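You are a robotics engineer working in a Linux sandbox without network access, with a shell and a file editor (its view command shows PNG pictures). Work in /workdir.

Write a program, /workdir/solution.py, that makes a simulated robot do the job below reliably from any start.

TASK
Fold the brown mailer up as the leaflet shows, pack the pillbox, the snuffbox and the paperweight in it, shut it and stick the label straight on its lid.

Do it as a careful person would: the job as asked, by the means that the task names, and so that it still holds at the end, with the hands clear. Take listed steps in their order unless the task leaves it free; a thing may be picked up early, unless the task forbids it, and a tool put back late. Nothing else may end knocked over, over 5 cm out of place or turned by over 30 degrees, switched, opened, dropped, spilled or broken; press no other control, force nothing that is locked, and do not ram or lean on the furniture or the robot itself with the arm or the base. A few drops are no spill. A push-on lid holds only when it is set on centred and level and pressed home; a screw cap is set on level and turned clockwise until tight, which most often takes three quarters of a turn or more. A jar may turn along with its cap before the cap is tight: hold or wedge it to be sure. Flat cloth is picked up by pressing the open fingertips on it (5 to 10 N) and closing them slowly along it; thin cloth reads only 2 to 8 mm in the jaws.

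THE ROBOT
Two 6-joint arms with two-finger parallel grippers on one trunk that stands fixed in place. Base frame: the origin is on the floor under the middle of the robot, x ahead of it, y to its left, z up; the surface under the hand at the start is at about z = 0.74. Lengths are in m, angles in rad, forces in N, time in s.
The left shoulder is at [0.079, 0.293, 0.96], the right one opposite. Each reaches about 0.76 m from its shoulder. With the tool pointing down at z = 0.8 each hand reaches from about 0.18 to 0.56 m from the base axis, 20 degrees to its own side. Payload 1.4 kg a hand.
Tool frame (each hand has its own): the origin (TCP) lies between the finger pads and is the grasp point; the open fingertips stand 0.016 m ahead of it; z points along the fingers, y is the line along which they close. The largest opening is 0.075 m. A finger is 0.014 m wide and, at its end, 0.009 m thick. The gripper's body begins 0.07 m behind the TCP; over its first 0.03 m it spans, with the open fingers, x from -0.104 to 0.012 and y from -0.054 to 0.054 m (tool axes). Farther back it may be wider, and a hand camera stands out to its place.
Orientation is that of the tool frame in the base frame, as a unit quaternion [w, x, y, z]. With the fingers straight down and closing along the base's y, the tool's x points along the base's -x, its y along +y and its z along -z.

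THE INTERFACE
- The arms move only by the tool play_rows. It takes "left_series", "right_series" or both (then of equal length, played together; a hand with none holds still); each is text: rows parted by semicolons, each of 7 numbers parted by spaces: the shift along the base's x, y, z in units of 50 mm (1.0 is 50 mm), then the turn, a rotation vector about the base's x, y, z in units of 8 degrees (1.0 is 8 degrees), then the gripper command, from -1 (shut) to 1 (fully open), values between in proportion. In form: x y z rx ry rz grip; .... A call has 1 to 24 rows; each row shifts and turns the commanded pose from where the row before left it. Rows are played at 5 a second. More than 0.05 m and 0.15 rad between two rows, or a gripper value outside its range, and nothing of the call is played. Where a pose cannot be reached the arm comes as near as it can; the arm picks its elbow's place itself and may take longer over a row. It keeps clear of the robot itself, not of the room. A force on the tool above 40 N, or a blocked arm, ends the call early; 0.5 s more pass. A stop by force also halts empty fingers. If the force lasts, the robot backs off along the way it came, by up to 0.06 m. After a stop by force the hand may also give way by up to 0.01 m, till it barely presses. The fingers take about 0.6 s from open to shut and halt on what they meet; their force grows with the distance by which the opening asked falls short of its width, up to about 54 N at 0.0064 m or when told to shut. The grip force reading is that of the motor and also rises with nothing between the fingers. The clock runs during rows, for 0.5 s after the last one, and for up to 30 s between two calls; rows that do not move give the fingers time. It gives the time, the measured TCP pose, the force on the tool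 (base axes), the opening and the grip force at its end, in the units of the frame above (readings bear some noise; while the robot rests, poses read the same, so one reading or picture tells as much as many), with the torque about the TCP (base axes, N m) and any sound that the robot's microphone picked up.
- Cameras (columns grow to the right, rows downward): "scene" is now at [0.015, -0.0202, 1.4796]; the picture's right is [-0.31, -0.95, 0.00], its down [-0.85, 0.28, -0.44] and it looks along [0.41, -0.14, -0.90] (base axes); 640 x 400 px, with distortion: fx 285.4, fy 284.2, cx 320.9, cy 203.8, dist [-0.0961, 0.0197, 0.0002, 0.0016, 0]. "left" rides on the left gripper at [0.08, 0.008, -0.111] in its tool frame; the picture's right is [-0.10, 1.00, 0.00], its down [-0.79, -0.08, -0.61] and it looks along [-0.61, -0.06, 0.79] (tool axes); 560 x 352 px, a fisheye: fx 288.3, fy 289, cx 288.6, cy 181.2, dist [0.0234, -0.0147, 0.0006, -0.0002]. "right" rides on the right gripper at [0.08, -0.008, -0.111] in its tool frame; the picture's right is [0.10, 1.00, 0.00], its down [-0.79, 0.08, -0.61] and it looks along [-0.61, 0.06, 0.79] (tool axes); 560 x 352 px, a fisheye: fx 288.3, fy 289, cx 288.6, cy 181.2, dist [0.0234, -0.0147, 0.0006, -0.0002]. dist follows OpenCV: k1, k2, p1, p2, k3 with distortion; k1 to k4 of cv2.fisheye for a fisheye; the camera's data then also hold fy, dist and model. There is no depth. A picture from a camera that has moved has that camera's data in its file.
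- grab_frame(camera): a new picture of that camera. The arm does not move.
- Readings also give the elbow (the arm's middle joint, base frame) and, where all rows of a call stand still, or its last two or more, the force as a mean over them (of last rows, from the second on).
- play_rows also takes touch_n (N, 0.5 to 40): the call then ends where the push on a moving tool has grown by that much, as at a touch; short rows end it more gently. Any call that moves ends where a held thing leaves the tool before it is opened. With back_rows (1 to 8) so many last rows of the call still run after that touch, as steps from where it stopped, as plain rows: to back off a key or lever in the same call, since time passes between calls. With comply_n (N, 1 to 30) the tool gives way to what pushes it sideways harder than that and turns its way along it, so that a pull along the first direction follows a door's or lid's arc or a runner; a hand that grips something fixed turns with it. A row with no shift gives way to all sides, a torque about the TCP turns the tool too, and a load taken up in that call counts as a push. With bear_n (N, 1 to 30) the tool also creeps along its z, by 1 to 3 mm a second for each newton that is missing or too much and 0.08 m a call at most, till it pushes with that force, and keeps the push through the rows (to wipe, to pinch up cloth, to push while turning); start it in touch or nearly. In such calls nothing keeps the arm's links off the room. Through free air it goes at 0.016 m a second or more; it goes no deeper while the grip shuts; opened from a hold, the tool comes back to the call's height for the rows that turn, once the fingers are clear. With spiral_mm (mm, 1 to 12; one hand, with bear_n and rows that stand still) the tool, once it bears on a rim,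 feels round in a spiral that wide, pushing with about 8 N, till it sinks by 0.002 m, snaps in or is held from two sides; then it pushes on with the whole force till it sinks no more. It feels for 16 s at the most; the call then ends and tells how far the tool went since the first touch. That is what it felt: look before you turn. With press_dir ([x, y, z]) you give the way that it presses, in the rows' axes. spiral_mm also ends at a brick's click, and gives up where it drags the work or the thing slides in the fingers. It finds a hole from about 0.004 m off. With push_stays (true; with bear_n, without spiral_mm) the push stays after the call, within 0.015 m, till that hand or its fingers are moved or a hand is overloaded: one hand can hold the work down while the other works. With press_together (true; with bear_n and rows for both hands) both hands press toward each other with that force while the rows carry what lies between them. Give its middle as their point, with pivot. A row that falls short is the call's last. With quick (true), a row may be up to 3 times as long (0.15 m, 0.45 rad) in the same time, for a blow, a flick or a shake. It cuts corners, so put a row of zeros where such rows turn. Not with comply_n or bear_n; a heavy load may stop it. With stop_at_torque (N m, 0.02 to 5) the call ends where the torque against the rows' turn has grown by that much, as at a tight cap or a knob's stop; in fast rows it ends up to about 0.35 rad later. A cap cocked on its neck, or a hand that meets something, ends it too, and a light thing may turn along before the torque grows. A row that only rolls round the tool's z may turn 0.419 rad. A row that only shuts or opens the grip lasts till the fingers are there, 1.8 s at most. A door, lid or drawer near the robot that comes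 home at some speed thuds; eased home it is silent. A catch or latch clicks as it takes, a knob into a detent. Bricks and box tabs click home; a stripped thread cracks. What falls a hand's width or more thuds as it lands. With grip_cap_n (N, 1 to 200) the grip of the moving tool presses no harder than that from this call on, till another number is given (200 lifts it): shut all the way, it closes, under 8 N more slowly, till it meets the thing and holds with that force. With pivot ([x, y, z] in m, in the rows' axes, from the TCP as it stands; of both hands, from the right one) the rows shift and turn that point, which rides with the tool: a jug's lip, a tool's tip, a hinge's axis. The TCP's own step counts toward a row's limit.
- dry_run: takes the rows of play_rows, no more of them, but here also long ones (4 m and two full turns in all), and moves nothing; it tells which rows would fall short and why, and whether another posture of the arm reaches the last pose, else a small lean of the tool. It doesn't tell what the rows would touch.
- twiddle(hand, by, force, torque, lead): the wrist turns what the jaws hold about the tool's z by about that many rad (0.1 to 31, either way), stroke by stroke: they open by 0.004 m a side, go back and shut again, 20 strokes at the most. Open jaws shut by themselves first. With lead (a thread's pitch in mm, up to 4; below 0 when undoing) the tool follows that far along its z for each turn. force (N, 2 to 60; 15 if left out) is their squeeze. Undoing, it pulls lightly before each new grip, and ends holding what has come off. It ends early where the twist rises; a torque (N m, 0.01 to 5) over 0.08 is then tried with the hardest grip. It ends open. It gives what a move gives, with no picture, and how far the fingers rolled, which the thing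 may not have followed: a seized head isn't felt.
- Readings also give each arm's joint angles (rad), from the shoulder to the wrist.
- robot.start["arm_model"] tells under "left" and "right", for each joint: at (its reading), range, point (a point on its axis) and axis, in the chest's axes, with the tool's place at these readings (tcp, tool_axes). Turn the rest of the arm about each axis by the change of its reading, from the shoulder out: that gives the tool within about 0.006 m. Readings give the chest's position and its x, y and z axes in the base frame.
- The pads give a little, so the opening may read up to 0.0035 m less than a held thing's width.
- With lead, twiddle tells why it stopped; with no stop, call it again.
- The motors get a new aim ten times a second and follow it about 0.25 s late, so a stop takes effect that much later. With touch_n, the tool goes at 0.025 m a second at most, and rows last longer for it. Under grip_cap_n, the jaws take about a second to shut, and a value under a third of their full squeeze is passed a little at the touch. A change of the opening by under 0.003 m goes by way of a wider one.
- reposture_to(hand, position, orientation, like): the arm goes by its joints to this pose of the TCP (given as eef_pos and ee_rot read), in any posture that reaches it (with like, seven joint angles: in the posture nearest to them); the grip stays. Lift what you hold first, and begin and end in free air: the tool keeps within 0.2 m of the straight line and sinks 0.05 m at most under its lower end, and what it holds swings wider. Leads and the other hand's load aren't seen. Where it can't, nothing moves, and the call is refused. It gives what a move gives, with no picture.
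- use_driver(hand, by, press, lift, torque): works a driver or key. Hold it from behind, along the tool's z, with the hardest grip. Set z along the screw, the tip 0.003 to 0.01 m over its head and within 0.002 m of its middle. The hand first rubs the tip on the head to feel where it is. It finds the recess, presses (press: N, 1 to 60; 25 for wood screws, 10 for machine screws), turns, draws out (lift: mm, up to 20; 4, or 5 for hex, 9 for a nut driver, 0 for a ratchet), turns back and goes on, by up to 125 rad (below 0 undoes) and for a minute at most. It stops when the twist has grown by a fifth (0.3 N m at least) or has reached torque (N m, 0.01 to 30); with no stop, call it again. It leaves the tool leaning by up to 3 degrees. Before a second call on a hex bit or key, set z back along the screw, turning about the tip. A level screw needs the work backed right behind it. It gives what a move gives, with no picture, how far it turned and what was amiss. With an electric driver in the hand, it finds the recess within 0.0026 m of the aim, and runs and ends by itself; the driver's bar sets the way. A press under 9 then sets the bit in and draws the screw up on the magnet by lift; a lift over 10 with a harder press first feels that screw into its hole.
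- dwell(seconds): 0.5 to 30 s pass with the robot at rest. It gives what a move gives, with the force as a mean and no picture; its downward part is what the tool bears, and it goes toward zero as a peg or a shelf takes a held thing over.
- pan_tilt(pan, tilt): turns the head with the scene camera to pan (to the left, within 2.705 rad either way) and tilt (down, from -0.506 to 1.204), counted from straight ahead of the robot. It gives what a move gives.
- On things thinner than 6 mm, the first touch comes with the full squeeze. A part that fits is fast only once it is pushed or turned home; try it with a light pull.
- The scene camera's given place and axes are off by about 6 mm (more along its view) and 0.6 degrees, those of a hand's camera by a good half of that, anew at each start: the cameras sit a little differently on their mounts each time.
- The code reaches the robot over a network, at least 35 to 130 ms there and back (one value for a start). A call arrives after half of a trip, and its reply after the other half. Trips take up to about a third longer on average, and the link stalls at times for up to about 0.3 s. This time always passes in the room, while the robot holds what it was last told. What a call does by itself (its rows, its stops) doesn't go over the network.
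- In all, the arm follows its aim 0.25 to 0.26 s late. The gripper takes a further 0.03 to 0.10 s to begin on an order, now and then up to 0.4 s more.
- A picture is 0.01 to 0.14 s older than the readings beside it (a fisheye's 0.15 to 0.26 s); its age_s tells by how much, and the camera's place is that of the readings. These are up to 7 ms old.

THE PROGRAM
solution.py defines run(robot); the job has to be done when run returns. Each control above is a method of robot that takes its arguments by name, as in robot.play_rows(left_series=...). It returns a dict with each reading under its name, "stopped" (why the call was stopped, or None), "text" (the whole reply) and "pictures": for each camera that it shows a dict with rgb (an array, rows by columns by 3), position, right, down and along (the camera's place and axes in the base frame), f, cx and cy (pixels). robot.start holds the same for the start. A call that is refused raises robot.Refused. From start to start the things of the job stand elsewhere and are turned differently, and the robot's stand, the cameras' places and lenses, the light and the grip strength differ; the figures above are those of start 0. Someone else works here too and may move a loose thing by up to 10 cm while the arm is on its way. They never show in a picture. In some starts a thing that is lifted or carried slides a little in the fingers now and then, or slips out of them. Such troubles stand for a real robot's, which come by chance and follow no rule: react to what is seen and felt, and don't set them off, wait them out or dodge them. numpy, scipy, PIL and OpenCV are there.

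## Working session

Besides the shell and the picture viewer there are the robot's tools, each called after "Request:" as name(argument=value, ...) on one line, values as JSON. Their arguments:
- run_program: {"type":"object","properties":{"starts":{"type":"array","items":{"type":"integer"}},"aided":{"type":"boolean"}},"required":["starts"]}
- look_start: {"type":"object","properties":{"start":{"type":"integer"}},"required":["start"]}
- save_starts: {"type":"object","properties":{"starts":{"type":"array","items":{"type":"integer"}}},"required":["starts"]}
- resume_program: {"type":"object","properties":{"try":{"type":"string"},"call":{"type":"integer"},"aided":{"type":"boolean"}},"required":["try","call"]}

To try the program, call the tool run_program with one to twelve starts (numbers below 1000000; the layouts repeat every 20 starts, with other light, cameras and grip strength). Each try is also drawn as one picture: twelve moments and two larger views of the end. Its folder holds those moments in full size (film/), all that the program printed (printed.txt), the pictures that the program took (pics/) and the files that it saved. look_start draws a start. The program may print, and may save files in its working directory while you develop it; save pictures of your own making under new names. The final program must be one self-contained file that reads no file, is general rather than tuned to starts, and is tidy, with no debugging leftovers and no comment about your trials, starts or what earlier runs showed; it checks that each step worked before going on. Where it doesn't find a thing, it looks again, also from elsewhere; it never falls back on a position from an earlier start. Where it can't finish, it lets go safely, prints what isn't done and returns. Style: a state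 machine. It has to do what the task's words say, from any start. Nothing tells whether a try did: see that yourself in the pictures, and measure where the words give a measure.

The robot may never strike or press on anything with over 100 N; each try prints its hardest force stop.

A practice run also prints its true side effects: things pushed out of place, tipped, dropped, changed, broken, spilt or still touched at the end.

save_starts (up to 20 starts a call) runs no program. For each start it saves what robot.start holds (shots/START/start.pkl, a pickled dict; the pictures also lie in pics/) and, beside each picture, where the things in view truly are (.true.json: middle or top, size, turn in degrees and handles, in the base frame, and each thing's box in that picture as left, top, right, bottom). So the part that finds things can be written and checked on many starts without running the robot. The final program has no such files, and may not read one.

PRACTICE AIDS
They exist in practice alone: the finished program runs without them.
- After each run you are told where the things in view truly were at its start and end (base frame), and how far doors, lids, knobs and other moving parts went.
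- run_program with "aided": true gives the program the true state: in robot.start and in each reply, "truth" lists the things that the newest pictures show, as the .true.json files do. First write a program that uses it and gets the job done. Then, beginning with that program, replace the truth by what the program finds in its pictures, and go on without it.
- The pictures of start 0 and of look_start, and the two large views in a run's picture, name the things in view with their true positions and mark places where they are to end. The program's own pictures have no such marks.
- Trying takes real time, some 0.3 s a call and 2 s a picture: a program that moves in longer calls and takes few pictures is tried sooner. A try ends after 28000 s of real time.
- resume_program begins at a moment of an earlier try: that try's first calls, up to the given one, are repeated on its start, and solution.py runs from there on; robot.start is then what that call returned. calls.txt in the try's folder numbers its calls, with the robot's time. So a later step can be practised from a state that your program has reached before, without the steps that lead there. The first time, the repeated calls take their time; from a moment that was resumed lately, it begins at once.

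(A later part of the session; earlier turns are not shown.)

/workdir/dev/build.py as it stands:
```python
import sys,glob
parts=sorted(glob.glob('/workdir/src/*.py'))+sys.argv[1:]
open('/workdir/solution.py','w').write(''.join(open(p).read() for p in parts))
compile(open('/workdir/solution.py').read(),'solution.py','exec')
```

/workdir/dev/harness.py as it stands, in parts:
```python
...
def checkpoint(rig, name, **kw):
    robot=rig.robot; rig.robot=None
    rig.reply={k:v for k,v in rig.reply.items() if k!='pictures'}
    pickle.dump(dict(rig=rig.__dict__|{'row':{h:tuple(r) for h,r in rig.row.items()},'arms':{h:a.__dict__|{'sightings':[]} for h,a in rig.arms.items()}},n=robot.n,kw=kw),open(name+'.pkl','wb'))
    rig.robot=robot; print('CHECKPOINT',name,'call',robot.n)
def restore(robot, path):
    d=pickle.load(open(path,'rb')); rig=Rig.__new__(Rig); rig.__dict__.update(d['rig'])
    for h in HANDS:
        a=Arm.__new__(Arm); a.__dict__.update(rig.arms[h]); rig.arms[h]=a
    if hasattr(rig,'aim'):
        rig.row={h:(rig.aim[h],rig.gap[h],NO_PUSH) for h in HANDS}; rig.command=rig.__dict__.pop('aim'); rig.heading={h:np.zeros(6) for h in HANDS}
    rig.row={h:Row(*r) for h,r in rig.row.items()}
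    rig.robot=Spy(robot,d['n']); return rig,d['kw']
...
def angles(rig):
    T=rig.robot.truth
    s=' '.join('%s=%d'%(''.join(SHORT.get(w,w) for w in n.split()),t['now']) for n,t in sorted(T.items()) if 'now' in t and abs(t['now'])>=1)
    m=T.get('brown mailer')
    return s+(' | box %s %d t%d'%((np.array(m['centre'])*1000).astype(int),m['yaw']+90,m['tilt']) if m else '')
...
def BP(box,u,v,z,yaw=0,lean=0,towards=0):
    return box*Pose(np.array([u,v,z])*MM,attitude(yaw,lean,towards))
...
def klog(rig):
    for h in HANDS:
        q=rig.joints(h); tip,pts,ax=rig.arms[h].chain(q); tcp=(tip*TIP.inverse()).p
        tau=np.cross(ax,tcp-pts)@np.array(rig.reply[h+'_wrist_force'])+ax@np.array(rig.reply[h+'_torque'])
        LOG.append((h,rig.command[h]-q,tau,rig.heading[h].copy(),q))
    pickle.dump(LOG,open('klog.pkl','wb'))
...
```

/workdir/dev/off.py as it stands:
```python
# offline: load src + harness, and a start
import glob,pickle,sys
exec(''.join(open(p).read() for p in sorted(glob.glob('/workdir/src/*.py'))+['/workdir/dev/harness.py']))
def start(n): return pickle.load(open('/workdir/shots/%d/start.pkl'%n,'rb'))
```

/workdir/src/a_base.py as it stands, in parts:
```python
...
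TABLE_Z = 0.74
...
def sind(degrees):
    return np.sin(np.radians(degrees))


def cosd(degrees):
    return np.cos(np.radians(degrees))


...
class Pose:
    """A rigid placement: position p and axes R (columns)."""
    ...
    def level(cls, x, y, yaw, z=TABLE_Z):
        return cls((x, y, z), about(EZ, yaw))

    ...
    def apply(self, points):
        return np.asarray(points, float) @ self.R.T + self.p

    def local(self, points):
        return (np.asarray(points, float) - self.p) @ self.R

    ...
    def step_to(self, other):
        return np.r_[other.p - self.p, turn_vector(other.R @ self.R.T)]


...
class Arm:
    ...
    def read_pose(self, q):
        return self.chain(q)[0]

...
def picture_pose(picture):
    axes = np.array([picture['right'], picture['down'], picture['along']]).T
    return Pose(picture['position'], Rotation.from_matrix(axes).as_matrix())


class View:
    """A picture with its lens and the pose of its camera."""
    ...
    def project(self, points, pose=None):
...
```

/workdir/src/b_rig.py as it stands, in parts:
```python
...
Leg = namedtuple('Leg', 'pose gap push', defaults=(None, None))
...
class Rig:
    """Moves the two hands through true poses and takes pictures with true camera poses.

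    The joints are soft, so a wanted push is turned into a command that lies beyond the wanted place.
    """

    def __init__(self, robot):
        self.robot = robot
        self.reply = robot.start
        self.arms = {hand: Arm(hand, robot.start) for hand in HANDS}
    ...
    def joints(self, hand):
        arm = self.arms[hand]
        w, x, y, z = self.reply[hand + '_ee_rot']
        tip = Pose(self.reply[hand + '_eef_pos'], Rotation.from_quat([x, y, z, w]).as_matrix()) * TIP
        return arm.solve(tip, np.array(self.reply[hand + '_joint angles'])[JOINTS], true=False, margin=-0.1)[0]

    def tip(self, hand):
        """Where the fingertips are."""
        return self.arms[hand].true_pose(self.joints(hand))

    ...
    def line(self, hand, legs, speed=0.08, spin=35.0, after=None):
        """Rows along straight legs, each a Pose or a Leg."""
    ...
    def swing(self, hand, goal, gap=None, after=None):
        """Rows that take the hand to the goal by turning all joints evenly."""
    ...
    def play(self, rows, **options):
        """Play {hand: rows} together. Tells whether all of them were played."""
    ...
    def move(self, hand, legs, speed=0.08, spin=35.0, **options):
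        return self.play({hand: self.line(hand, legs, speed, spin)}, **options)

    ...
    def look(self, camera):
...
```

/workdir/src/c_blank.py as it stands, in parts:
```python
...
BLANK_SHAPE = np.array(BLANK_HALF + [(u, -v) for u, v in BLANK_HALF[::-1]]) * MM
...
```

Request:
resume_program(try="007_start16", call=53, aided=true)

```text
start 16: the program ran to its end; ended at 90 s after 8 calls; force stops 0; side effects: parcel box is still touched; picture: runs/019_start16/film.png
truly, at the start (base frame, m): brown mailer middle [0.369, -0.034, 0.741], turned -101.0 degrees; pillbox middle [0.295, 0.306, 0.751], turned -124.0 degrees; brown mailer inside top [0.373, -0.035, 0.743], turned -101.0 degrees; snuffbox middle [0.502, 0.289, 0.751], turned -43.0 degrees; paperweight middle [0.364, 0.264, 0.751], turned -109.0 degrees; label middle [0.346, -0.382, 0.815], turned -68.0 degrees; label feeder middle [0.388, -0.365, 0.777], turned -68.0 degrees; brown mailer left front ear middle [0.316, 0.096, 0.741], turned to -0.0 degrees (shut 90.0, open 0.0); brown mailer left inner wall middle [0.406, 0.149, 0.741], turned to -0.0 degrees (shut 90.0, open 0.0); brown mailer left wall top middle [0.4, 0.12, 0.741], turned to -0.0 degrees (shut 90.0, open 0.0); brown mailer left outer wall middle [0.394, 0.09, 0.741], turned to -0.0 degrees (shut 90.0, open 0.0); brown mailer front wall middle [0.292, -0.018, 0.741], turned to 0.0 degrees (shut 90.0, open 0.0); brown mailer left back ear middle [0.469, 0.066, 0.741], turned to 0.0 degrees (shut 90.0, open 0.0); brown mailer right inner wall middle [0.333, -0.217, 0.741], turned to 0.0 degrees (shut 90.0, open 0.0); brown mailer back wall middle [0.447, -0.049, 0.741], turned to -0.0 degrees (shut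 90.0, open 0.0); brown mailer right wall top middle [0.339, -0.188, 0.741], turned to -0.0 degrees (shut 90.0, open 0.0)
truly, at the end (base frame, m): brown mailer middle [0.38, -0.033, 0.741], turned -93.0 degrees; pillbox middle [0.295, 0.306, 0.751], turned -124.0 degrees; brown mailer inside top [0.384, -0.033, 0.743], turned -93.0 degrees; snuffbox middle [0.502, 0.289, 0.751], turned -43.0 degrees; paperweight middle [0.364, 0.264, 0.751], turned -109.0 degrees; label middle [0.346, -0.382, 0.815], turned -68.0 degrees; brown mailer left outer wall middle [0.387, 0.093, 0.742], turned to 0.1 degrees (shut 90.0, open 0.0); brown mailer front wall middle [0.301, -0.028, 0.741], turned to 0.0 degrees (shut 90.0, open 0.0); brown mailer left front ear middle [0.309, 0.089, 0.742], turned to 0.0 degrees (shut 90.0, open 0.0); brown mailer left wall top middle [0.389, 0.124, 0.742], turned to -0.0 degrees (shut 90.0, open 0.0); brown mailer left back ear middle [0.464, 0.08, 0.742], turned to 0.1 degrees (shut 90.0, open 0.0); brown mailer right front ear middle [0.295, -0.145, 0.742], turned to 0.0 degrees (shut 90.0, open 0.0); brown mailer back wall middle [0.459, -0.038, 0.742], turned to 0.1 degrees (shut 90.0, open 0.0); brown mailer right outer wall middle [0.372, -0.159, 0.742], turned to 0.1 degrees (shut 90.0, open 0.0); brown mailer left inner wall middle [0.391, 0.154, 0.742], turned to -0.0 degrees (shut 90.0, open 0.0); brown mailer right wall top middle [0.37, -0.189, 0.742], turned to -0.0 degrees (shut 90.0, open 0.0)
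truly, parts that move: brown mailer left front ear turns from 90 (shut) to 0 (open) degrees: -0 at the start, -0 to -0 on the way, 0 at the end; brown mailer left inner wall turns from 90 (shut) to 0 (open) degrees: -0 at the start, -0 to -0 on the way, -0 at the end; brown mailer left wall top turns from 90 (shut) to 0 (open) degrees: -0 at the start, -0 to -0 on the way, -0 at the end; brown mailer left outer wall turns from 90 (shut) to 0 (open) degrees: -0 at the start, -0 to 0.2 on the way, 0.1 at the end; brown mailer front wall turns from 90 (shut) to 0 (open) degrees: 0 at the start, 0 to 13.8 on the way, 0 at the end; brown mailer left back ear turns from 90 (shut) to 0 (open) degrees: 0 at the start, 0 to 0.1 on the way, 0.1 at the end; brown mailer right inner wall turns from 90 (shut) to 0 (open) degrees: 0 at the start, 0 to 0 on the way, 0 at the end; brown mailer back wall turns from 90 (shut) to 0 (open) degrees: -0 at the start, -0 to 0.1 on the way, 0.1 at the end
push [-109.2  -50.6    1.4] F[-4.5 -1.4  5.7] w0.0 box [369 -34 741] -11 t0
(0, 5, 10) [-94.2 -56.4   9.2] F[-5.6 -3.  -1.4] w7.4  box [378 -33 741] -5 t0
(15,) [-91.5 -57.3  13.6] F[-5.6 -1.5 -3.9] w11.5  box [379 -33 741] -4 t0
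(20,) [-90.  -57.6  15.7] F[-6.9 -2.9 -3.9] w13.8  box [379 -33 741] -4 t0
(30,) [-36.4 -23.1  50. ] F[ 1.3  1.2 -1. ] w0.0  box [380 -33 741] -3 t0
```

```bash
cd /workdir && cat > dev/e1.py <<'EOF'
def run(robot):
    rig,kw=restore(robot,'/workdir/runs/007_start16/cal.pkl'); box=kw['box']
    L=lambda u,v,z: BP(box,u,v,z,-30,50,70)
    V=-22
    rig.play({'left':rig.swing('left',L(-5,V+8,80),0)})
    rig.move('left',[L(-5,V+8,12),L(-5,V+8,3),Leg(None,push=box.R@(0,0,-26))])
    def st(tag):
        t=rig.tip('right'); p=box.local(t.p)*1000; klog(rig)
        F=np.array(rig.reply['right_wrist_force'])@box.R; w=rig.robot.truth['front wall']['now']
        print(tag,'%s F%s T%.1f w%.1f'%(p,F,-F[0]*sind(w)-F[2]*cosd(w),w),angles(rig)[-24:])
    R=lambda u,v,z: BP(box,u,v,z,80,30,275)
    if not rig.play({'right':rig.swing('right',R(-118,V,30),0)}): return
    rig.move('right',[R(-118,V,8),Leg(R(-116,V,0.5),push=(0,0,-1.5)),Leg(R(-110,V,0.5),push=box.R@(5,0,-2))],0.05); st('push')
    p=box.local(rig.tip('right').p)*1000
    def both(legs):
        r=rig.line('right',legs); l=[rig.row['left']._replace(push=np.r_[-0.8*x.push[:2],-26]) for x in r]
        return rig.play({'right':r,'left':l})
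    def arc(th,C=16):
        T=min(0.38*th,8); return Leg(R(p[0]+55*(1-cosd(th)),V,p[2]+55*sind(th)),push=box.R@(C*cosd(th)+T*sind(th),0,-C*sind(th)+T*cosd(th)))
    for ths in ((0,5,10),(15,),(20,),(25,),(30,),(37,),(45,),(60,)):
        both([arc(t) for t in ths]); st(ths)
        if rig.robot.truth['front wall']['now']<2: return
    rig.look('scene')
    both([Leg(None,push=(0,0,0)),R(-95,V,70)]); st('off')
    rig.robot.dwell(seconds=5); st('wait')
    def face(th,r=45): return R(-51.5-r*cosd(th)-7*sind(th),V,r*sind(th)-4*cosd(th))
    rig.move('right',[R(-120,V,60),R(-120,V,20),Leg(face(40),push=box.R@(2,0,2))])
    for th in (70,90):
        both([Leg(face(t),push=box.R@(6*sind(t),0,6*cosd(t))) for t in (th-20,th-10,th)]); st(th)
        both([Leg(face(th-25),push=(0,0,0)),face(th-50)]); st('  back')
    rig.robot.dwell(seconds=10); st('wait')
    rig.look('scene')
EOF
python3 dev/build.py dev/harness.py dev/e1.py
```

```text
(no output)
```

Request:
resume_program(try="007_start16", call=53, aided=true)

```text
start 16: the program ran to its end; ended at 90 s after 6 calls; force stops 0; side effects: parcel box is still touched; picture: runs/020_start16/film.png
truly, at the start (base frame, m): brown mailer middle [0.369, -0.034, 0.741], turned -101.0 degrees; pillbox middle [0.295, 0.306, 0.751], turned -124.0 degrees; brown mailer inside top [0.373, -0.035, 0.743], turned -101.0 degrees; snuffbox middle [0.502, 0.289, 0.751], turned -43.0 degrees; paperweight middle [0.364, 0.264, 0.751], turned -109.0 degrees; label middle [0.346, -0.382, 0.815], turned -68.0 degrees; label feeder middle [0.388, -0.365, 0.777], turned -68.0 degrees; brown mailer left front ear middle [0.316, 0.096, 0.741], turned to -0.0 degrees (shut 90.0, open 0.0); brown mailer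 left inner wall middle [0.406, 0.149, 0.741], turned to -0.0 degrees (shut 90.0, open 0.0); brown mailer left wall top middle [0.4, 0.12, 0.741], turned to -0.0 degrees (shut 90.0, open 0.0); brown mailer left outer wall middle [0.394, 0.09, 0.741], turned to -0.0 degrees (shut 90.0, open 0.0); brown mailer front wall middle [0.292, -0.018, 0.741], turned to 0.0 degrees (shut 90.0, open 0.0); brown mailer left back ear middle [0.469, 0.066, 0.741], turned to 0.0 degrees (shut 90.0, open 0.0); brown mailer right inner wall middle [0.333, -0.217, 0.741], turned to 0.0 degrees (shut 90.0, open 0.0); brown mailer back wall middle [0.447, -0.049, 0.741], turned to -0.0 degrees (shut 90.0, open 0.0); brown mailer right wall top middle [0.339, -0.188, 0.741], turned to -0.0 degrees (shut 90.0, open 0.0)
truly, at the end (base frame, m): brown mailer middle [0.369, -0.036, 0.742], turned -101.0 degrees; pillbox middle [0.295, 0.306, 0.751], turned -124.0 degrees; brown mailer inside top [0.373, -0.036, 0.743], turned -101.0 degrees; snuffbox middle [0.502, 0.289, 0.751], turned -43.0 degrees; paperweight middle [0.364, 0.264, 0.751], turned -109.0 degrees; label middle [0.346, -0.382, 0.815], turned -68.0 degrees; brown mailer front wall middle [0.292, -0.021, 0.742], turned to -0.6 degrees (shut 90.0, open 0.0); brown mailer back wall middle [0.447, -0.051, 0.742], turned to 0.2 degrees (shut 90.0, open 0.0); brown mailer right front ear middle [0.27, -0.136, 0.742], turned to 0.0 degrees (shut 90.0, open 0.0); brown mailer right outer wall middle [0.345, -0.159, 0.742], turned to 0.0 degrees (shut 90.0, open 0.0); brown mailer left outer wall middle [0.393, 0.088, 0.742], turned to 0.0 degrees (shut 90.0, open 0.0); brown mailer right back ear middle [0.423, -0.166, 0.742],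 turned to 0.0 degrees (shut 90.0, open 0.0); brown mailer left front ear middle [0.315, 0.094, 0.742], turned to 0.0 degrees (shut 90.0, open 0.0); brown mailer left back ear middle [0.468, 0.065, 0.742], turned to 0.0 degrees (shut 90.0, open 0.0); brown mailer right wall top middle [0.339, -0.19, 0.742], turned to -0.0 degrees (shut 90.0, open 0.0); brown mailer lid middle [0.523, -0.066, 0.742], turned to 0.0 degrees (shut 90.0, open 0.0)
truly, parts that move: brown mailer left front ear turns from 90 (shut) to 0 (open) degrees: -0 at the start, -0 to -0 on the way, 0 at the end; brown mailer left inner wall turns from 90 (shut) to 0 (open) degrees: -0 at the start, -0 to -0 on the way, -0 at the end; brown mailer left wall top turns from 90 (shut) to 0 (open) degrees: -0 at the start, -0 to -0 on the way, -0 at the end; brown mailer left outer wall turns from 90 (shut) to 0 (open) degrees: -0 at the start, -0 to -0 on the way, 0 at the end; brown mailer front wall turns from 90 (shut) to 0 (open) degrees: 0 at the start, -0.6 to 10 on the way, -0.6 at the end; brown mailer left back ear turns from 90 (shut) to 0 (open) degrees: 0 at the start, 0 to 0 on the way, 0 at the end; brown mailer right inner wall turns from 90 (shut) to 0 (open) degrees: 0 at the start, 0 to 0 on the way, 0 at the end; brown mailer back wall turns from 90 (shut) to 0 (open) degrees: -0 at the start, -0 to 0.2 on the way, 0.2 at the end
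push [-109.2  -23.4    2.1] F[-6.1 -0.1  0.7] T-0.7 w0.3 box [369 -34 741] -11 t0
(0, 5, 10) [-103.4  -22.1   11.8] F[-13.7  -2.4  -1.8] T4.2 w10.0 box [369 -34 741] -11 t0
   [call 59] stopped in row 1 (right hand): the arm was blocked (hand on something outside); the commanded pose is now the measured one ['stopped in row 1 (right hand): the arm was blocked (hand on something outside); the commanded pose is now the measured one']
(15,) [-120.   -29.2   14.5] F[ 0.3 -0.1  0.3] T-0.3 w-0.6 box [369 -36 742] -11 t0
```

```bash
cd /workdir
cat >> dev/harness.py <<'EOF'
def lag(rig,h):
    a=rig.arms[h]; s=a.read_pose(rig.joints(h)).step_to(a.read_pose(rig.command[h])); return 'lag %d mm %d deg'%(np.linalg.norm(s[:3])*1000,np.degrees(np.linalg.norm(s[3:])))
EOF
cat > dev/e1.py <<'EOF'
def run(robot):
    rig,kw=restore(robot,'/workdir/runs/007_start16/cal.pkl'); box=kw['box']
    U=-74
    H=lambda u,v,z: BP(box,u,v,z,0,35,270)
    rig.play({'right':rig.swing('right',H(U,10,80),0)})
    rig.move('right',[H(U,10,12),H(U,10,3),Leg(None,push=box.R@(0,0,-20))])
    def st(tag):
        t=rig.tip('left'); p=box.local(t.p)*1000; klog(rig)
        F=np.array(rig.reply['left_wrist_force'])@box.R; w=rig.robot.truth['left front ear']['now']
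        print(tag,'%s T%.1f w%.1f'%(p.round(),F[1]*sind(w)-F[2]*cosd(w),w),lag(rig,'left'))
    R=lambda v,z: BP(box,U,v,z,0,0,0)
    if not rig.play({'left':rig.swing('left',R(155,30),0)}): return
    rig.move('left',[R(155,8),Leg(R(153,0.5),push=(0,0,-1.5)),Leg(R(147,0.5),push=box.R@(0,-5,-2))],0.05); st('push')
    p=box.local(rig.tip('left').p)*1000
    def both(legs):
        r=rig.line('left',legs); l=[rig.row['right']._replace(push=np.r_[-0.7*x.push[:2],-20]) for x in r]
        return rig.play({'left':r,'right':l})
    def arc(th,C=7):
        T=min(0.11*th,2.5); return Leg(R(p[1]-48*(1-cosd(th)),p[2]+48*sind(th)),push=box.R@(0,-C*cosd(th)-T*sind(th),-C*sind(th)+T*cosd(th)))
    for ths in ((0,5,10),(20,),(30,),(40,),(50,),(60,)):
        both([arc(t) for t in ths]); st(ths)
        if rig.robot.truth['left front ear']['now']<2: return
    both([Leg(None,push=(0,0,0)),R(135,65)]); st('off')
    rig.robot.dwell(seconds=5); st('wait')
    def face(th,r=38): return BP(box,U,95+r*cosd(th)+8*sind(th),r*sind(th)-4*cosd(th),0,15,90)
    rig.move('left',[R(160,60),R(160,15),Leg(face(40),push=box.R@(0,-1,1))])
    for th in (70,90,105,120,135):
        both([Leg(face(t),push=box.R@(0,-2.5*sind(t),2.5*cosd(t))) for t in (th-20,th-10,th)]); st(th)
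        both([Leg(face(th-25),push=(0,0,0)),face(max(th-60,25))]); st('  back')
    rig.robot.dwell(seconds=20); st('wait')
    rig.look('scene')
EOF
python3 dev/build.py dev/harness.py dev/e1.py
```

```text
(no output)
```

Request:
resume_program(try="007_start16", call=53, aided=true)

```text
start 16: the program ran to its end; ended at 86 s after 5 calls; force stops 0; side effects: parcel box front is still touched; parcel box left front ear is still touched; picture: runs/021_start16/film.png
truly, at the start (base frame, m): brown mailer middle [0.369, -0.034, 0.741], turned -101.0 degrees; pillbox middle [0.295, 0.306, 0.751], turned -124.0 degrees; brown mailer inside top [0.373, -0.035, 0.743], turned -101.0 degrees; snuffbox middle [0.502, 0.289, 0.751], turned -43.0 degrees; paperweight middle [0.364, 0.264, 0.751], turned -109.0 degrees; label middle [0.346, -0.382, 0.815], turned -68.0 degrees; label feeder middle [0.388, -0.365, 0.777], turned -68.0 degrees; brown mailer left front ear middle [0.316, 0.096, 0.741], turned to -0.0 degrees (shut 90.0, open 0.0); brown mailer left inner wall middle [0.406, 0.149, 0.741], turned to -0.0 degrees (shut 90.0, open 0.0); brown mailer left wall top middle [0.4, 0.12, 0.741], turned to -0.0 degrees (shut 90.0, open 0.0); brown mailer left outer wall middle [0.394, 0.09, 0.741], turned to -0.0 degrees (shut 90.0, open 0.0); brown mailer front wall middle [0.292, -0.018, 0.741], turned to 0.0 degrees (shut 90.0, open 0.0); brown mailer left back ear middle [0.469, 0.066, 0.741], turned to 0.0 degrees (shut 90.0, open 0.0); brown mailer right inner wall middle [0.333, -0.217, 0.741], turned to 0.0 degrees (shut 90.0, open 0.0); brown mailer back wall middle [0.447, -0.049, 0.741], turned to -0.0 degrees (shut 90.0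, open 0.0); brown mailer right wall top middle [0.339, -0.188, 0.741], turned to -0.0 degrees (shut 90.0, open 0.0)
truly, at the end (base frame, m): brown mailer middle [0.369, -0.034, 0.741], turned -101.0 degrees; pillbox middle [0.295, 0.306, 0.751], turned -124.0 degrees; brown mailer inside top [0.373, -0.035, 0.743], turned -101.0 degrees; snuffbox middle [0.502, 0.289, 0.751], turned -43.0 degrees; paperweight middle [0.364, 0.264, 0.751], turned -109.0 degrees; label middle [0.346, -0.382, 0.815], turned -68.0 degrees; brown mailer front wall middle [0.292, -0.018, 0.741], turned to 0.0 degrees (shut 90.0, open 0.0); brown mailer left front ear middle [0.316, 0.097, 0.741], turned to -0.0 degrees (shut 90.0, open 0.0); brown mailer left wall top middle [0.4, 0.12, 0.742], turned to -0.0 degrees (shut 90.0, open 0.0); brown mailer left outer wall middle [0.394, 0.09, 0.742], turned to 0.0 degrees (shut 90.0, open 0.0); brown mailer left inner wall middle [0.406, 0.149, 0.742], turned to -0.0 degrees (shut 90.0, open 0.0); brown mailer right front ear middle [0.27, -0.134, 0.741], turned to 0.0 degrees (shut 90.0, open 0.0); brown mailer right outer wall middle [0.345, -0.157, 0.742], turned to 0.0 degrees (shut 90.0, open 0.0); brown mailer back wall middle [0.447, -0.049, 0.742], turned to -0.0 degrees (shut 90.0, open 0.0); brown mailer left back ear middle [0.469, 0.066, 0.742], turned to 0.0 degrees (shut 90.0, open 0.0); brown mailer right wall top middle [0.339, -0.188, 0.742], turned to -0.0 degrees (shut 90.0, open 0.0)
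truly, parts that move: brown mailer left front ear turns from 90 (shut) to 0 (open) degrees: -0 at the start, -0.1 to -0 on the way, -0 at the end; brown mailer left inner wall turns from 90 (shut) to 0 (open) degrees: -0 at the start, -0 to -0 on the way, -0 at the end; brown mailer left wall top turns from 90 (shut) to 0 (open) degrees: -0 at the start, -0 to -0 on the way, -0 at the end; brown mailer left outer wall turns from 90 (shut) to 0 (open) degrees: -0 at the start, -0 to -0 on the way, 0 at the end; brown mailer front wall turns from 90 (shut) to 0 (open) degrees: 0 at the start, 0 to 0 on the way, 0 at the end; brown mailer left back ear turns from 90 (shut) to 0 (open) degrees: 0 at the start, 0 to 0 on the way, 0 at the end; brown mailer right inner wall turns from 90 (shut) to 0 (open) degrees: 0 at the start, 0 to 0 on the way, 0 at the end; brown mailer back wall turns from 90 (shut) to 0 (open) degrees: -0 at the start, -0 to -0 on the way, -0 at the end
   [call 55] None ["right hand out of reach, approached as far as the arm can: row 10 (row 10: the arm would meet the robot's body; short by 0.013 m and 0.052 rad)"]
push [-74. 148.  -1.] T-3.5 w-0.1 lag 25 mm 4 deg
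   [call 58] None ["right hand out of reach, approached as far as the arm can: row 1 (row 1: the arm would meet the robot's body; short by 0.031 m and 0.105 rad)"]
(0, 5, 10) [-74. 148.  -1.] T-0.2 w-0.0 lag 0 mm 0 deg
```

```bash
cd /workdir
sed -i 's/H=lambda u,v,z: BP(box,u,v,z,0,35,270)/H=lambda u,v,z: BP(box,u,v,z,70,30,285)/; s/H(U,10,/H(U+15,-10,/g' dev/e1.py && python3 dev/build.py dev/harness.py dev/e1.py
```

```text
(no output)
```

Request:
resume_program(try="007_start16", call=53, aided=true)

```text
start 16: the program ran to its end; ended at 135 s after 25 calls; force stops 0; side effects: parcel box front is still touched; parcel box left front ear is still touched; picture: runs/022_start16/film.png
truly, at the start (base frame, m): brown mailer middle [0.369, -0.034, 0.741], turned -101.0 degrees; pillbox middle [0.295, 0.306, 0.751], turned -124.0 degrees; brown mailer inside top [0.373, -0.035, 0.743], turned -101.0 degrees; snuffbox middle [0.502, 0.289, 0.751], turned -43.0 degrees; paperweight middle [0.364, 0.264, 0.751], turned -109.0 degrees; label middle [0.346, -0.382, 0.815], turned -68.0 degrees; label feeder middle [0.388, -0.365, 0.777], turned -68.0 degrees; brown mailer left front ear middle [0.316, 0.096, 0.741], turned to -0.0 degrees (shut 90.0, open 0.0); brown mailer left inner wall middle [0.406, 0.149, 0.741], turned to -0.0 degrees (shut 90.0, open 0.0); brown mailer left wall top middle [0.4, 0.12, 0.741], turned to -0.0 degrees (shut 90.0, open 0.0); brown mailer left outer wall middle [0.394, 0.09, 0.741], turned to -0.0 degrees (shut 90.0, open 0.0); brown mailer front wall middle [0.292, -0.018, 0.741], turned to 0.0 degrees (shut 90.0, open 0.0); brown mailer left back ear middle [0.469, 0.066, 0.741], turned to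 0.0 degrees (shut 90.0, open 0.0); brown mailer right inner wall middle [0.333, -0.217, 0.741], turned to 0.0 degrees (shut 90.0, open 0.0); brown mailer back wall middle [0.447, -0.049, 0.741], turned to -0.0 degrees (shut 90.0, open 0.0); brown mailer right wall top middle [0.339, -0.188, 0.741], turned to -0.0 degrees (shut 90.0, open 0.0)
truly, at the end (base frame, m): brown mailer middle [0.369, -0.034, 0.742], turned -101.0 degrees; pillbox middle [0.295, 0.306, 0.751], turned -124.0 degrees; brown mailer inside top [0.373, -0.034, 0.743], turned -101.0 degrees; snuffbox middle [0.502, 0.289, 0.751], turned -43.0 degrees; paperweight middle [0.364, 0.264, 0.751], turned -109.0 degrees; label middle [0.346, -0.382, 0.815], turned -68.0 degrees; brown mailer front wall middle [0.292, -0.018, 0.741], turned to 0.0 degrees (shut 90.0, open 0.0); brown mailer left front ear middle [0.313, 0.079, 0.763], turned to 77.4 degrees (shut 90.0, open 0.0); brown mailer left outer wall middle [0.394, 0.09, 0.742], turned to 0.0 degrees (shut 90.0, open 0.0); brown mailer left wall top middle [0.4, 0.12, 0.742], turned to -0.0 degrees (shut 90.0, open 0.0); brown mailer right front ear middle [0.27, -0.134, 0.742], turned to 0.0 degrees (shut 90.0, open 0.0); brown mailer left inner wall middle [0.406, 0.15, 0.742], turned to -0.0 degrees (shut 90.0, open 0.0); brown mailer right outer wall middle [0.345, -0.157, 0.742], turned to 0.0 degrees (shut 90.0, open 0.0); brown mailer back wall middle [0.447, -0.049, 0.742], turned to -0.0 degrees (shut 90.0, open 0.0); brown mailer right wall top middle [0.339, -0.188, 0.742], turned to -0.0 degrees (shut 90.0, open 0.0); brown mailer left back ear middle [0.468, 0.066, 0.742], turned to -0.0 degrees (shut 90.0, open 0.0)
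truly, parts that move: brown mailer left front ear turns from 90 (shut) to 0 (open) degrees: -0 at the start, -0 to 136.4 on the way, 77.4 at the end; brown mailer left inner wall turns from 90 (shut) to 0 (open) degrees: -0 at the start, -0 to -0 on the way, -0 at the end; brown mailer left wall top turns from 90 (shut) to 0 (open) degrees: -0 at the start, -0 to -0 on the way, -0 at the end; brown mailer left outer wall turns from 90 (shut) to 0 (open) degrees: -0 at the start, -0 to -0 on the way, 0 at the end; brown mailer front wall turns from 90 (shut) to 0 (open) degrees: 0 at the start, 0 to 0.1 on the way, 0 at the end; brown mailer left back ear turns from 90 (shut) to 0 (open) degrees: 0 at the start, 0 to 0 on the way, -0 at the end; brown mailer right inner wall turns from 90 (shut) to 0 (open) degrees: 0 at the start, 0 to 0 on the way, -0 at the end; brown mailer back wall turns from 90 (shut) to 0 (open) degrees: -0 at the start, -0 to -0 on the way, -0 at the end
push [-75. 148.  -0.] T-1.6 w-0.0 lag 25 mm 4 deg
(0, 5, 10) [-74. 147.   7.] T0.4 w8.0 lag 36 mm 7 deg
(20,) [-74. 144.  16.] T0.1 w20.1 lag 37 mm 7 deg
(30,) [-75. 140.  25.] T1.6 w31.6 lag 36 mm 7 deg
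(40,) [-74. 136.  31.] T2.2 w41.3 lag 34 mm 6 deg
(50,) [-74. 127.  38.] T1.0 w55.5 lag 28 mm 6 deg
(60,) [-75. 118.  43.] T2.3 w68.9 lag 22 mm 4 deg
off [-75. 135.  65.] T0.5 w32.2 lag 3 mm 0 deg
wait [-75. 135.  65.] T0.5 w32.2 lag 3 mm 0 deg
70 [-73. 110.  36.] T1.4 w79.9 lag 8 mm 1 deg
  back [-74. 137.  14.] T-0.5 w38.2 lag 5 mm 0 deg
90 [-74.  99.  37.] T1.6 w96.6 lag 8 mm 1 deg
  back [-75. 134.  18.] T-1.1 w44.1 lag 4 mm 0 deg
105 [-74.  89.  37.] T1.3 w110.1 lag 6 mm 1 deg
  back [-75. 129.  25.] T0.4 w55.4 lag 2 mm 0 deg
120 [-74.  80.  33.] T2.4 w123.3 lag 6 mm 0 deg
  back [-75. 122.  31.] T0.6 w65.6 lag 1 mm 0 deg
135 [-75.  73.  28.] T2.1 w136.4 lag 6 mm 1 deg
  back [-75. 113.  35.] T-0.0 w77.9 lag 2 mm 0 deg
wait [-75. 113.  35.] T-0.0 w77.4 lag 2 mm 0 deg
```

```bash
cd /workdir && python3 - <<'EOF'
s=open('dev/e1.py').read()
a=s.index("    for ths in")
s=s[:a]+'''    both([arc(t) for t in (0,5,10,20,30,40,50)]); st(50)
    both([Leg(None,push=(0,0,0)),R(140,65)]); st('off')
    def face(th,r=38): return BP(box,U,95+r*cosd(th)+8*sind(th),r*sind(th)-4*cosd(th),0,15,90)
    rig.move('left',[R(160,60),R(160,8)])
    for th,hold in ((85,0),(85,0),(85,20),(110,0),(135,0),(155,0),(172,0),(172,10)):
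        both([Leg(face(t),push=box.R@(0,-2*sind(t),2*cosd(t))) for t in list(range(20,th,15))+[th]]); w=rig.robot.truth['left front ear']['now']
        if hold: rig.robot.dwell(seconds=hold)
        both([Leg(face(t,45),push=(0,0,0)) for t in range(th-15,20,-15)]+[R(160,10)]); r0=rig.robot.truth['left front ear']['now']
        rig.robot.dwell(seconds=10)
        print('max',w,'hold',hold,'rest',r0,rig.robot.truth['left front ear']['now'])
    rig.robot.dwell(seconds=30); st('wait')
    rig.robot.dwell(seconds=30); st('wait')
'''
open('dev/e1.py','w').write(s)
EOF
python3 dev/build.py dev/harness.py dev/e1.py
```

```text
(no output)
```

Request:
resume_program(try="007_start16", call=53, aided=true)

```text
start 16: the program ran to its end; ended at 311 s after 35 calls; force stops 0; side effects: parcel box front is still touched; picture: runs/023_start16/film.png
truly, at the start (base frame, m): brown mailer middle [0.369, -0.034, 0.741], turned -101.0 degrees; pillbox middle [0.295, 0.306, 0.751], turned -124.0 degrees; brown mailer inside top [0.373, -0.035, 0.743], turned -101.0 degrees; snuffbox middle [0.502, 0.289, 0.751], turned -43.0 degrees; paperweight middle [0.364, 0.264, 0.751], turned -109.0 degrees; label middle [0.346, -0.382, 0.815], turned -68.0 degrees; label feeder middle [0.388, -0.365, 0.777], turned -68.0 degrees; brown mailer left front ear middle [0.316, 0.096, 0.741], turned to -0.0 degrees (shut 90.0, open 0.0); brown mailer left inner wall middle [0.406, 0.149, 0.741], turned to -0.0 degrees (shut 90.0, open 0.0); brown mailer left wall top middle [0.4, 0.12, 0.741], turned to -0.0 degrees (shut 90.0, open 0.0); brown mailer left outer wall middle [0.394, 0.09, 0.741], turned to -0.0 degrees (shut 90.0, open 0.0); brown mailer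 front wall middle [0.292, -0.018, 0.741], turned to 0.0 degrees (shut 90.0, open 0.0); brown mailer left back ear middle [0.469, 0.066, 0.741], turned to 0.0 degrees (shut 90.0, open 0.0); brown mailer right inner wall middle [0.333, -0.217, 0.741], turned to 0.0 degrees (shut 90.0, open 0.0); brown mailer back wall middle [0.447, -0.049, 0.741], turned to -0.0 degrees (shut 90.0, open 0.0); brown mailer right wall top middle [0.339, -0.188, 0.741], turned to -0.0 degrees (shut 90.0, open 0.0)
truly, at the end (base frame, m): brown mailer middle [0.369, -0.034, 0.742], turned -101.0 degrees; pillbox middle [0.295, 0.306, 0.751], turned -124.0 degrees; brown mailer inside top [0.373, -0.034, 0.743], turned -101.0 degrees; snuffbox middle [0.502, 0.289, 0.751], turned -43.0 degrees; paperweight middle [0.364, 0.264, 0.751], turned -109.0 degrees; label middle [0.346, -0.382, 0.815], turned -68.0 degrees; brown mailer front wall middle [0.292, -0.018, 0.741], turned to 0.1 degrees (shut 90.0, open 0.0); brown mailer left front ear middle [0.315, 0.09, 0.757], turned to 44.7 degrees (shut 90.0, open 0.0); brown mailer left wall top middle [0.4, 0.12, 0.742], turned to -0.0 degrees (shut 90.0, open 0.0); brown mailer left inner wall middle [0.406, 0.15, 0.742], turned to -0.0 degrees (shut 90.0, open 0.0); brown mailer left outer wall middle [0.394, 0.09, 0.742], turned to 0.0 degrees (shut 90.0, open 0.0); brown mailer right front ear middle [0.27, -0.133, 0.742], turned to 0.1 degrees (shut 90.0, open 0.0); brown mailer right outer wall middle [0.345, -0.157, 0.742], turned to 0.1 degrees (shut 90.0, open 0.0); brown mailer back wall middle [0.447, -0.049, 0.742], turned to -0.0 degrees (shut 90.0, open 0.0); brown mailer right wall top middle [0.339, -0.187, 0.742], turned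 to -0.0 degrees (shut 90.0, open 0.0); brown mailer left back ear middle [0.468, 0.066, 0.742], turned to -0.0 degrees (shut 90.0, open 0.0)
truly, parts that move: brown mailer left front ear turns from 90 (shut) to 0 (open) degrees: -0 at the start, -0 to 150.1 on the way, 44.7 at the end; brown mailer left inner wall turns from 90 (shut) to 0 (open) degrees: -0 at the start, -0 to -0 on the way, -0 at the end; brown mailer left wall top turns from 90 (shut) to 0 (open) degrees: -0 at the start, -0 to -0 on the way, -0 at the end; brown mailer left outer wall turns from 90 (shut) to 0 (open) degrees: -0 at the start, -0 to -0 on the way, 0 at the end; brown mailer front wall turns from 90 (shut) to 0 (open) degrees: 0 at the start, 0 to 0.1 on the way, 0.1 at the end; brown mailer left back ear turns from 90 (shut) to 0 (open) degrees: 0 at the start, 0 to 0 on the way, -0 at the end; brown mailer right inner wall turns from 90 (shut) to 0 (open) degrees: 0 at the start, 0 to 0 on the way, -0 at the end; brown mailer back wall turns from 90 (shut) to 0 (open) degrees: -0 at the start, -0 to -0 on the way, -0 at the end
push [-74. 148.  -1.] T-3.2 w-0.0 lag 25 mm 4 deg
50 [-74. 130.  36.] T0.5 w51.4 lag 31 mm 6 deg
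off [-75. 143.  65.] T1.1 w22.1 lag 4 mm 1 deg
max 85.7 hold 0 rest 41.5 41.4
max 90.5 hold 0 rest 44.6 44.6
max 91.4 hold 20 rest 53.8 53.8
max 113.5 hold 0 rest 58.0 58.0
max 136.8 hold 0 rest 69.2 69.2
max 148.1 hold 0 rest 57.8 57.8
max 149.0 hold 0 rest 46.1 46.1
max 149.8 hold 10 rest 44.4 44.7
wait [-76. 160.  11.] T0.1 w44.7 lag 1 mm 0 deg
wait [-76. 160.  11.] T0.1 w44.7 lag 1 mm 0 deg
```

```bash
cd /workdir
python3 - <<'EOF'
s=open('dev/e1.py').read()
a=s.index("    for th,hold in")
s=s[:a]+'''    checkpoint(rig,'ear',box=box)
    for th,hold in ((130,0),(130,5),(130,10),(130,30),(130,30),(130,30),(155,0),(170,0),(170,10)):
        both([Leg(face(t,38 if t<100 else 30),push=box.R@(0,-2*sind(t),2*cosd(t))) for t in list(range(20,th,15))+[th]]); w=rig.robot.truth['left front ear']['now']
        if hold: rig.robot.dwell(seconds=hold)
        w2=rig.robot.truth['left front ear']['now']
        both([Leg(face(t,38),push=(0,0,0)) for t in range(th-15,50,-15)]+[R(150,25)]); r0=rig.robot.truth['left front ear']['now']
        print('max',w,w2,'hold',hold,'rest',r0)
    rig.robot.dwell(seconds=30); st('wait')
'''
open('dev/e1.py','w').write(s)
EOF
python3 dev/build.py dev/harness.py dev/e1.py
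```

```text
(no output)
```

Request:
resume_program(try="007_start16", call=53, aided=true)

```text
start 16: the program ran to its end; ended at 288 s after 32 calls; force stops 0; side effects: parcel box front is still touched; picture: runs/024_start16/film.png
truly, at the start (base frame, m): brown mailer middle [0.369, -0.034, 0.741], turned -101.0 degrees; pillbox middle [0.295, 0.306, 0.751], turned -124.0 degrees; brown mailer inside top [0.373, -0.035, 0.743], turned -101.0 degrees; snuffbox middle [0.502, 0.289, 0.751], turned -43.0 degrees; paperweight middle [0.364, 0.264, 0.751], turned -109.0 degrees; label middle [0.346, -0.382, 0.815], turned -68.0 degrees; label feeder middle [0.388, -0.365, 0.777], turned -68.0 degrees; brown mailer left front ear middle [0.316, 0.096, 0.741], turned to -0.0 degrees (shut 90.0, open 0.0); brown mailer left inner wall middle [0.406, 0.149, 0.741], turned to -0.0 degrees (shut 90.0, open 0.0); brown mailer left wall top middle [0.4, 0.12, 0.741], turned to -0.0 degrees (shut 90.0, open 0.0); brown mailer left outer wall middle [0.394, 0.09, 0.741], turned to -0.0 degrees (shut 90.0, open 0.0); brown mailer front wall middle [0.292, -0.018, 0.741], turned to 0.0 degrees (shut 90.0, open 0.0); brown mailer left back ear middle [0.469, 0.066, 0.741], turned to 0.0 degrees (shut 90.0, open 0.0); brown mailer right inner wall middle [0.333, -0.217, 0.741], turned to 0.0 degrees (shut 90.0, open 0.0); brown mailer back wall middle [0.447, -0.049, 0.741], turned to -0.0 degrees (shut 90.0, open 0.0); brown mailer right wall top middle [0.339, -0.188, 0.741], turned to -0.0 degrees (shut 90.0, open 0.0)
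truly, at the end (base frame, m): brown mailer middle [0.369, -0.034, 0.742], turned -101.0 degrees; pillbox middle [0.295, 0.306, 0.751], turned -124.0 degrees; brown mailer inside top [0.373, -0.034, 0.743], turned -101.0 degrees; snuffbox middle [0.502, 0.289, 0.751], turned -43.0 degrees; paperweight middle [0.364, 0.264, 0.751], turned -109.0 degrees; label middle [0.346, -0.382, 0.815], turned -68.0 degrees; brown mailer front wall middle [0.292, -0.018, 0.741], turned to 0.1 degrees (shut 90.0, open 0.0); brown mailer left front ear middle [0.312, 0.074, 0.764], turned to 92.2 degrees (shut 90.0, open 0.0); brown mailer left wall top middle [0.4, 0.12, 0.742], turned to -0.0 degrees (shut 90.0, open 0.0); brown mailer left outer wall middle [0.394, 0.09, 0.742], turned to 0.0 degrees (shut 90.0, open 0.0); brown mailer left inner wall middle [0.406, 0.15, 0.742], turned to -0.0 degrees (shut 90.0, open 0.0); brown mailer right front ear middle [0.27, -0.133, 0.742], turned to 0.1 degrees (shut 90.0, open 0.0); brown mailer right outer wall middle [0.345, -0.157, 0.742], turned to 0.1 degrees (shut 90.0, open 0.0); brown mailer back wall middle [0.447, -0.049, 0.742], turned to -0.0 degrees (shut 90.0, open 0.0); brown mailer right wall top middle [0.339, -0.187, 0.742], turned to -0.0 degrees (shut 90.0, open 0.0); brown mailer left back ear middle [0.468, 0.066, 0.742], turned to -0.0 degrees (shut 90.0, open 0.0)
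truly, parts that move: brown mailer left front ear turns from 90 (shut) to 0 (open) degrees: -0 at the start, -0 to 154.1 on the way, 92.2 at the end; brown mailer left inner wall turns from 90 (shut) to 0 (open) degrees: -0 at the start, -0 to -0 on the way, -0 at the end; brown mailer left wall top turns from 90 (shut) to 0 (open) degrees: -0 at the start, -0 to -0 on the way, -0 at the end; brown mailer left outer wall turns from 90 (shut) to 0 (open) degrees: -0 at the start, -0 to -0 on the way, 0 at the end; brown mailer front wall turns from 90 (shut) to 0 (open) degrees: 0 at the start, 0 to 0.1 on the way, 0.1 at the end; brown mailer left back ear turns from 90 (shut) to 0 (open) degrees: 0 at the start, 0 to 0 on the way, -0 at the end; brown mailer right inner wall turns from 90 (shut) to 0 (open) degrees: 0 at the start, 0 to 0 on the way, -0 at the end; brown mailer back wall turns from 90 (shut) to 0 (open) degrees: -0 at the start, -0 to -0 on the way, -0 at the end
push [-75. 148.  -1.] T-4.7 w-0.0 lag 25 mm 4 deg
50 [-75. 131.  35.] T0.8 w49.3 lag 32 mm 6 deg
off [-74. 142.  64.] T1.0 w20.9 lag 4 mm 0 deg
CHECKPOINT ear call 60
max 129.1 129.1 hold 0 rest 64.8
max 132.8 133.4 hold 5 rest 77.6
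max 133.8 134.1 hold 10 rest 79.7
max 133.6 134.4 hold 30 rest 79.9
max 133.7 134.4 hold 30 rest 80.0
max 133.7 134.6 hold 30 rest 80.1
max 151.9 151.9 hold 0 rest 83.6
max 153.8 153.8 hold 0 rest 86.2
max 154.0 154.1 hold 10 rest 92.2
wait [-74. 151.  26.] T-0.4 w92.2 lag 2 mm 0 deg
```

```bash
cd /workdir
cat > dev/top.py <<'EOF'
exec(open('/workdir/dev/off.py').read())
import json
tiles=[]
for n in range(20):
    s=start(n); p=s['pictures']['scene']; v=View(p,picture_pose(p),'scene')
    xs=np.arange(0.85,0.08,-0.003); ys=np.arange(0.6,-0.6,-0.003)
    G=np.stack([*np.meshgrid(xs,ys,indexing='ij'),np.full((len(xs),len(ys)),TABLE_Z)],-1)
    px=v.project(G).astype(np.float32); im=cv2.remap(v.rgb,px[...,0],px[...,1],cv2.INTER_LINEAR)
    T={t['name']:t for t in json.load(open('/workdir/shots/%d/pics/000_scene.true.json'%n))}
    P=lambda p:(int((0.6-p[1])/0.003),int((0.85-p[0])/0.003))
    for k in ('pillbox','snuffbox','paperweight'):
        if k in T: cv2.circle(im,P(T[k]['centre']),7,(255,255,0),1)
    m=T['brown mailer']; b=Pose.level(*m['centre'][:2],m['yaw']+90)
    cv2.polylines(im,[np.array([P(q) for q in b.apply(np.c_[BLANK_SHAPE,np.zeros(len(BLANK_SHAPE))])])],True,(255,0,255),1)
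    if 'label feeder' in T:
        f=T['label feeder']; fp=Pose.level(*f['centre'][:2],f['yaw'])
        cv2.polylines(im,[np.array([P(q) for q in fp.apply([(.06,.059,0),(.06,-.059,0),(-.06,-.059,0),(-.06,.059,0)])])],True,(0,255,255),1)
    for x in (0.15,0.35,0.55): cv2.line(im,P((x,0.6)),P((x,-0.6)),(255,255,255),1)
    cv2.line(im,P((0.1,0)),P((0.8,0)),(255,255,255),1)
    cv2.putText(im,'%d %.2f %.2f %d'%(n,*b.p[:2],b.yaw),(3,14),0,0.5,(255,255,0),1)
    tiles.append(im)
M=np.vstack([np.hstack(tiles[i:i+4]) for i in range(0,20,4)])
cv2.imwrite('/workdir/v/top.png',M[...,::-1]); print(M.shape)
EOF
python3 dev/top.py
```

```text
Traceback (most recent call last):
  File "/workdir/dev/top.py", line 9, in <module>
    T={t['name']:t for t in json.load(open('/workdir/shots/%d/pics/000_scene.true.json'%n))}
       ~^^^^^^^^
TypeError: string indices must be integers, not 'str'
```

View /workdir/v/top.png

```text
The path /workdir/v/top.png does not exist. Please provide a valid path.
```

```bash
cd /workdir && cat >> dev/off.py <<'EOF'
import json
def things(n):
    d=json.load(open('/workdir/shots/%d/pics/000_scene.true.json'%n))
    if not isinstance(d,list): d=[v for v in d.values() if isinstance(v,list) and v and isinstance(v[0],dict)][0]
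    return {t['name']:t for t in d}
EOF
sed -i "s|T={t\['name'\]:t for t in json.load.*|T=things(n)|" dev/top.py && python3 dev/top.py
```

```text
(1285, 1600, 3)
```

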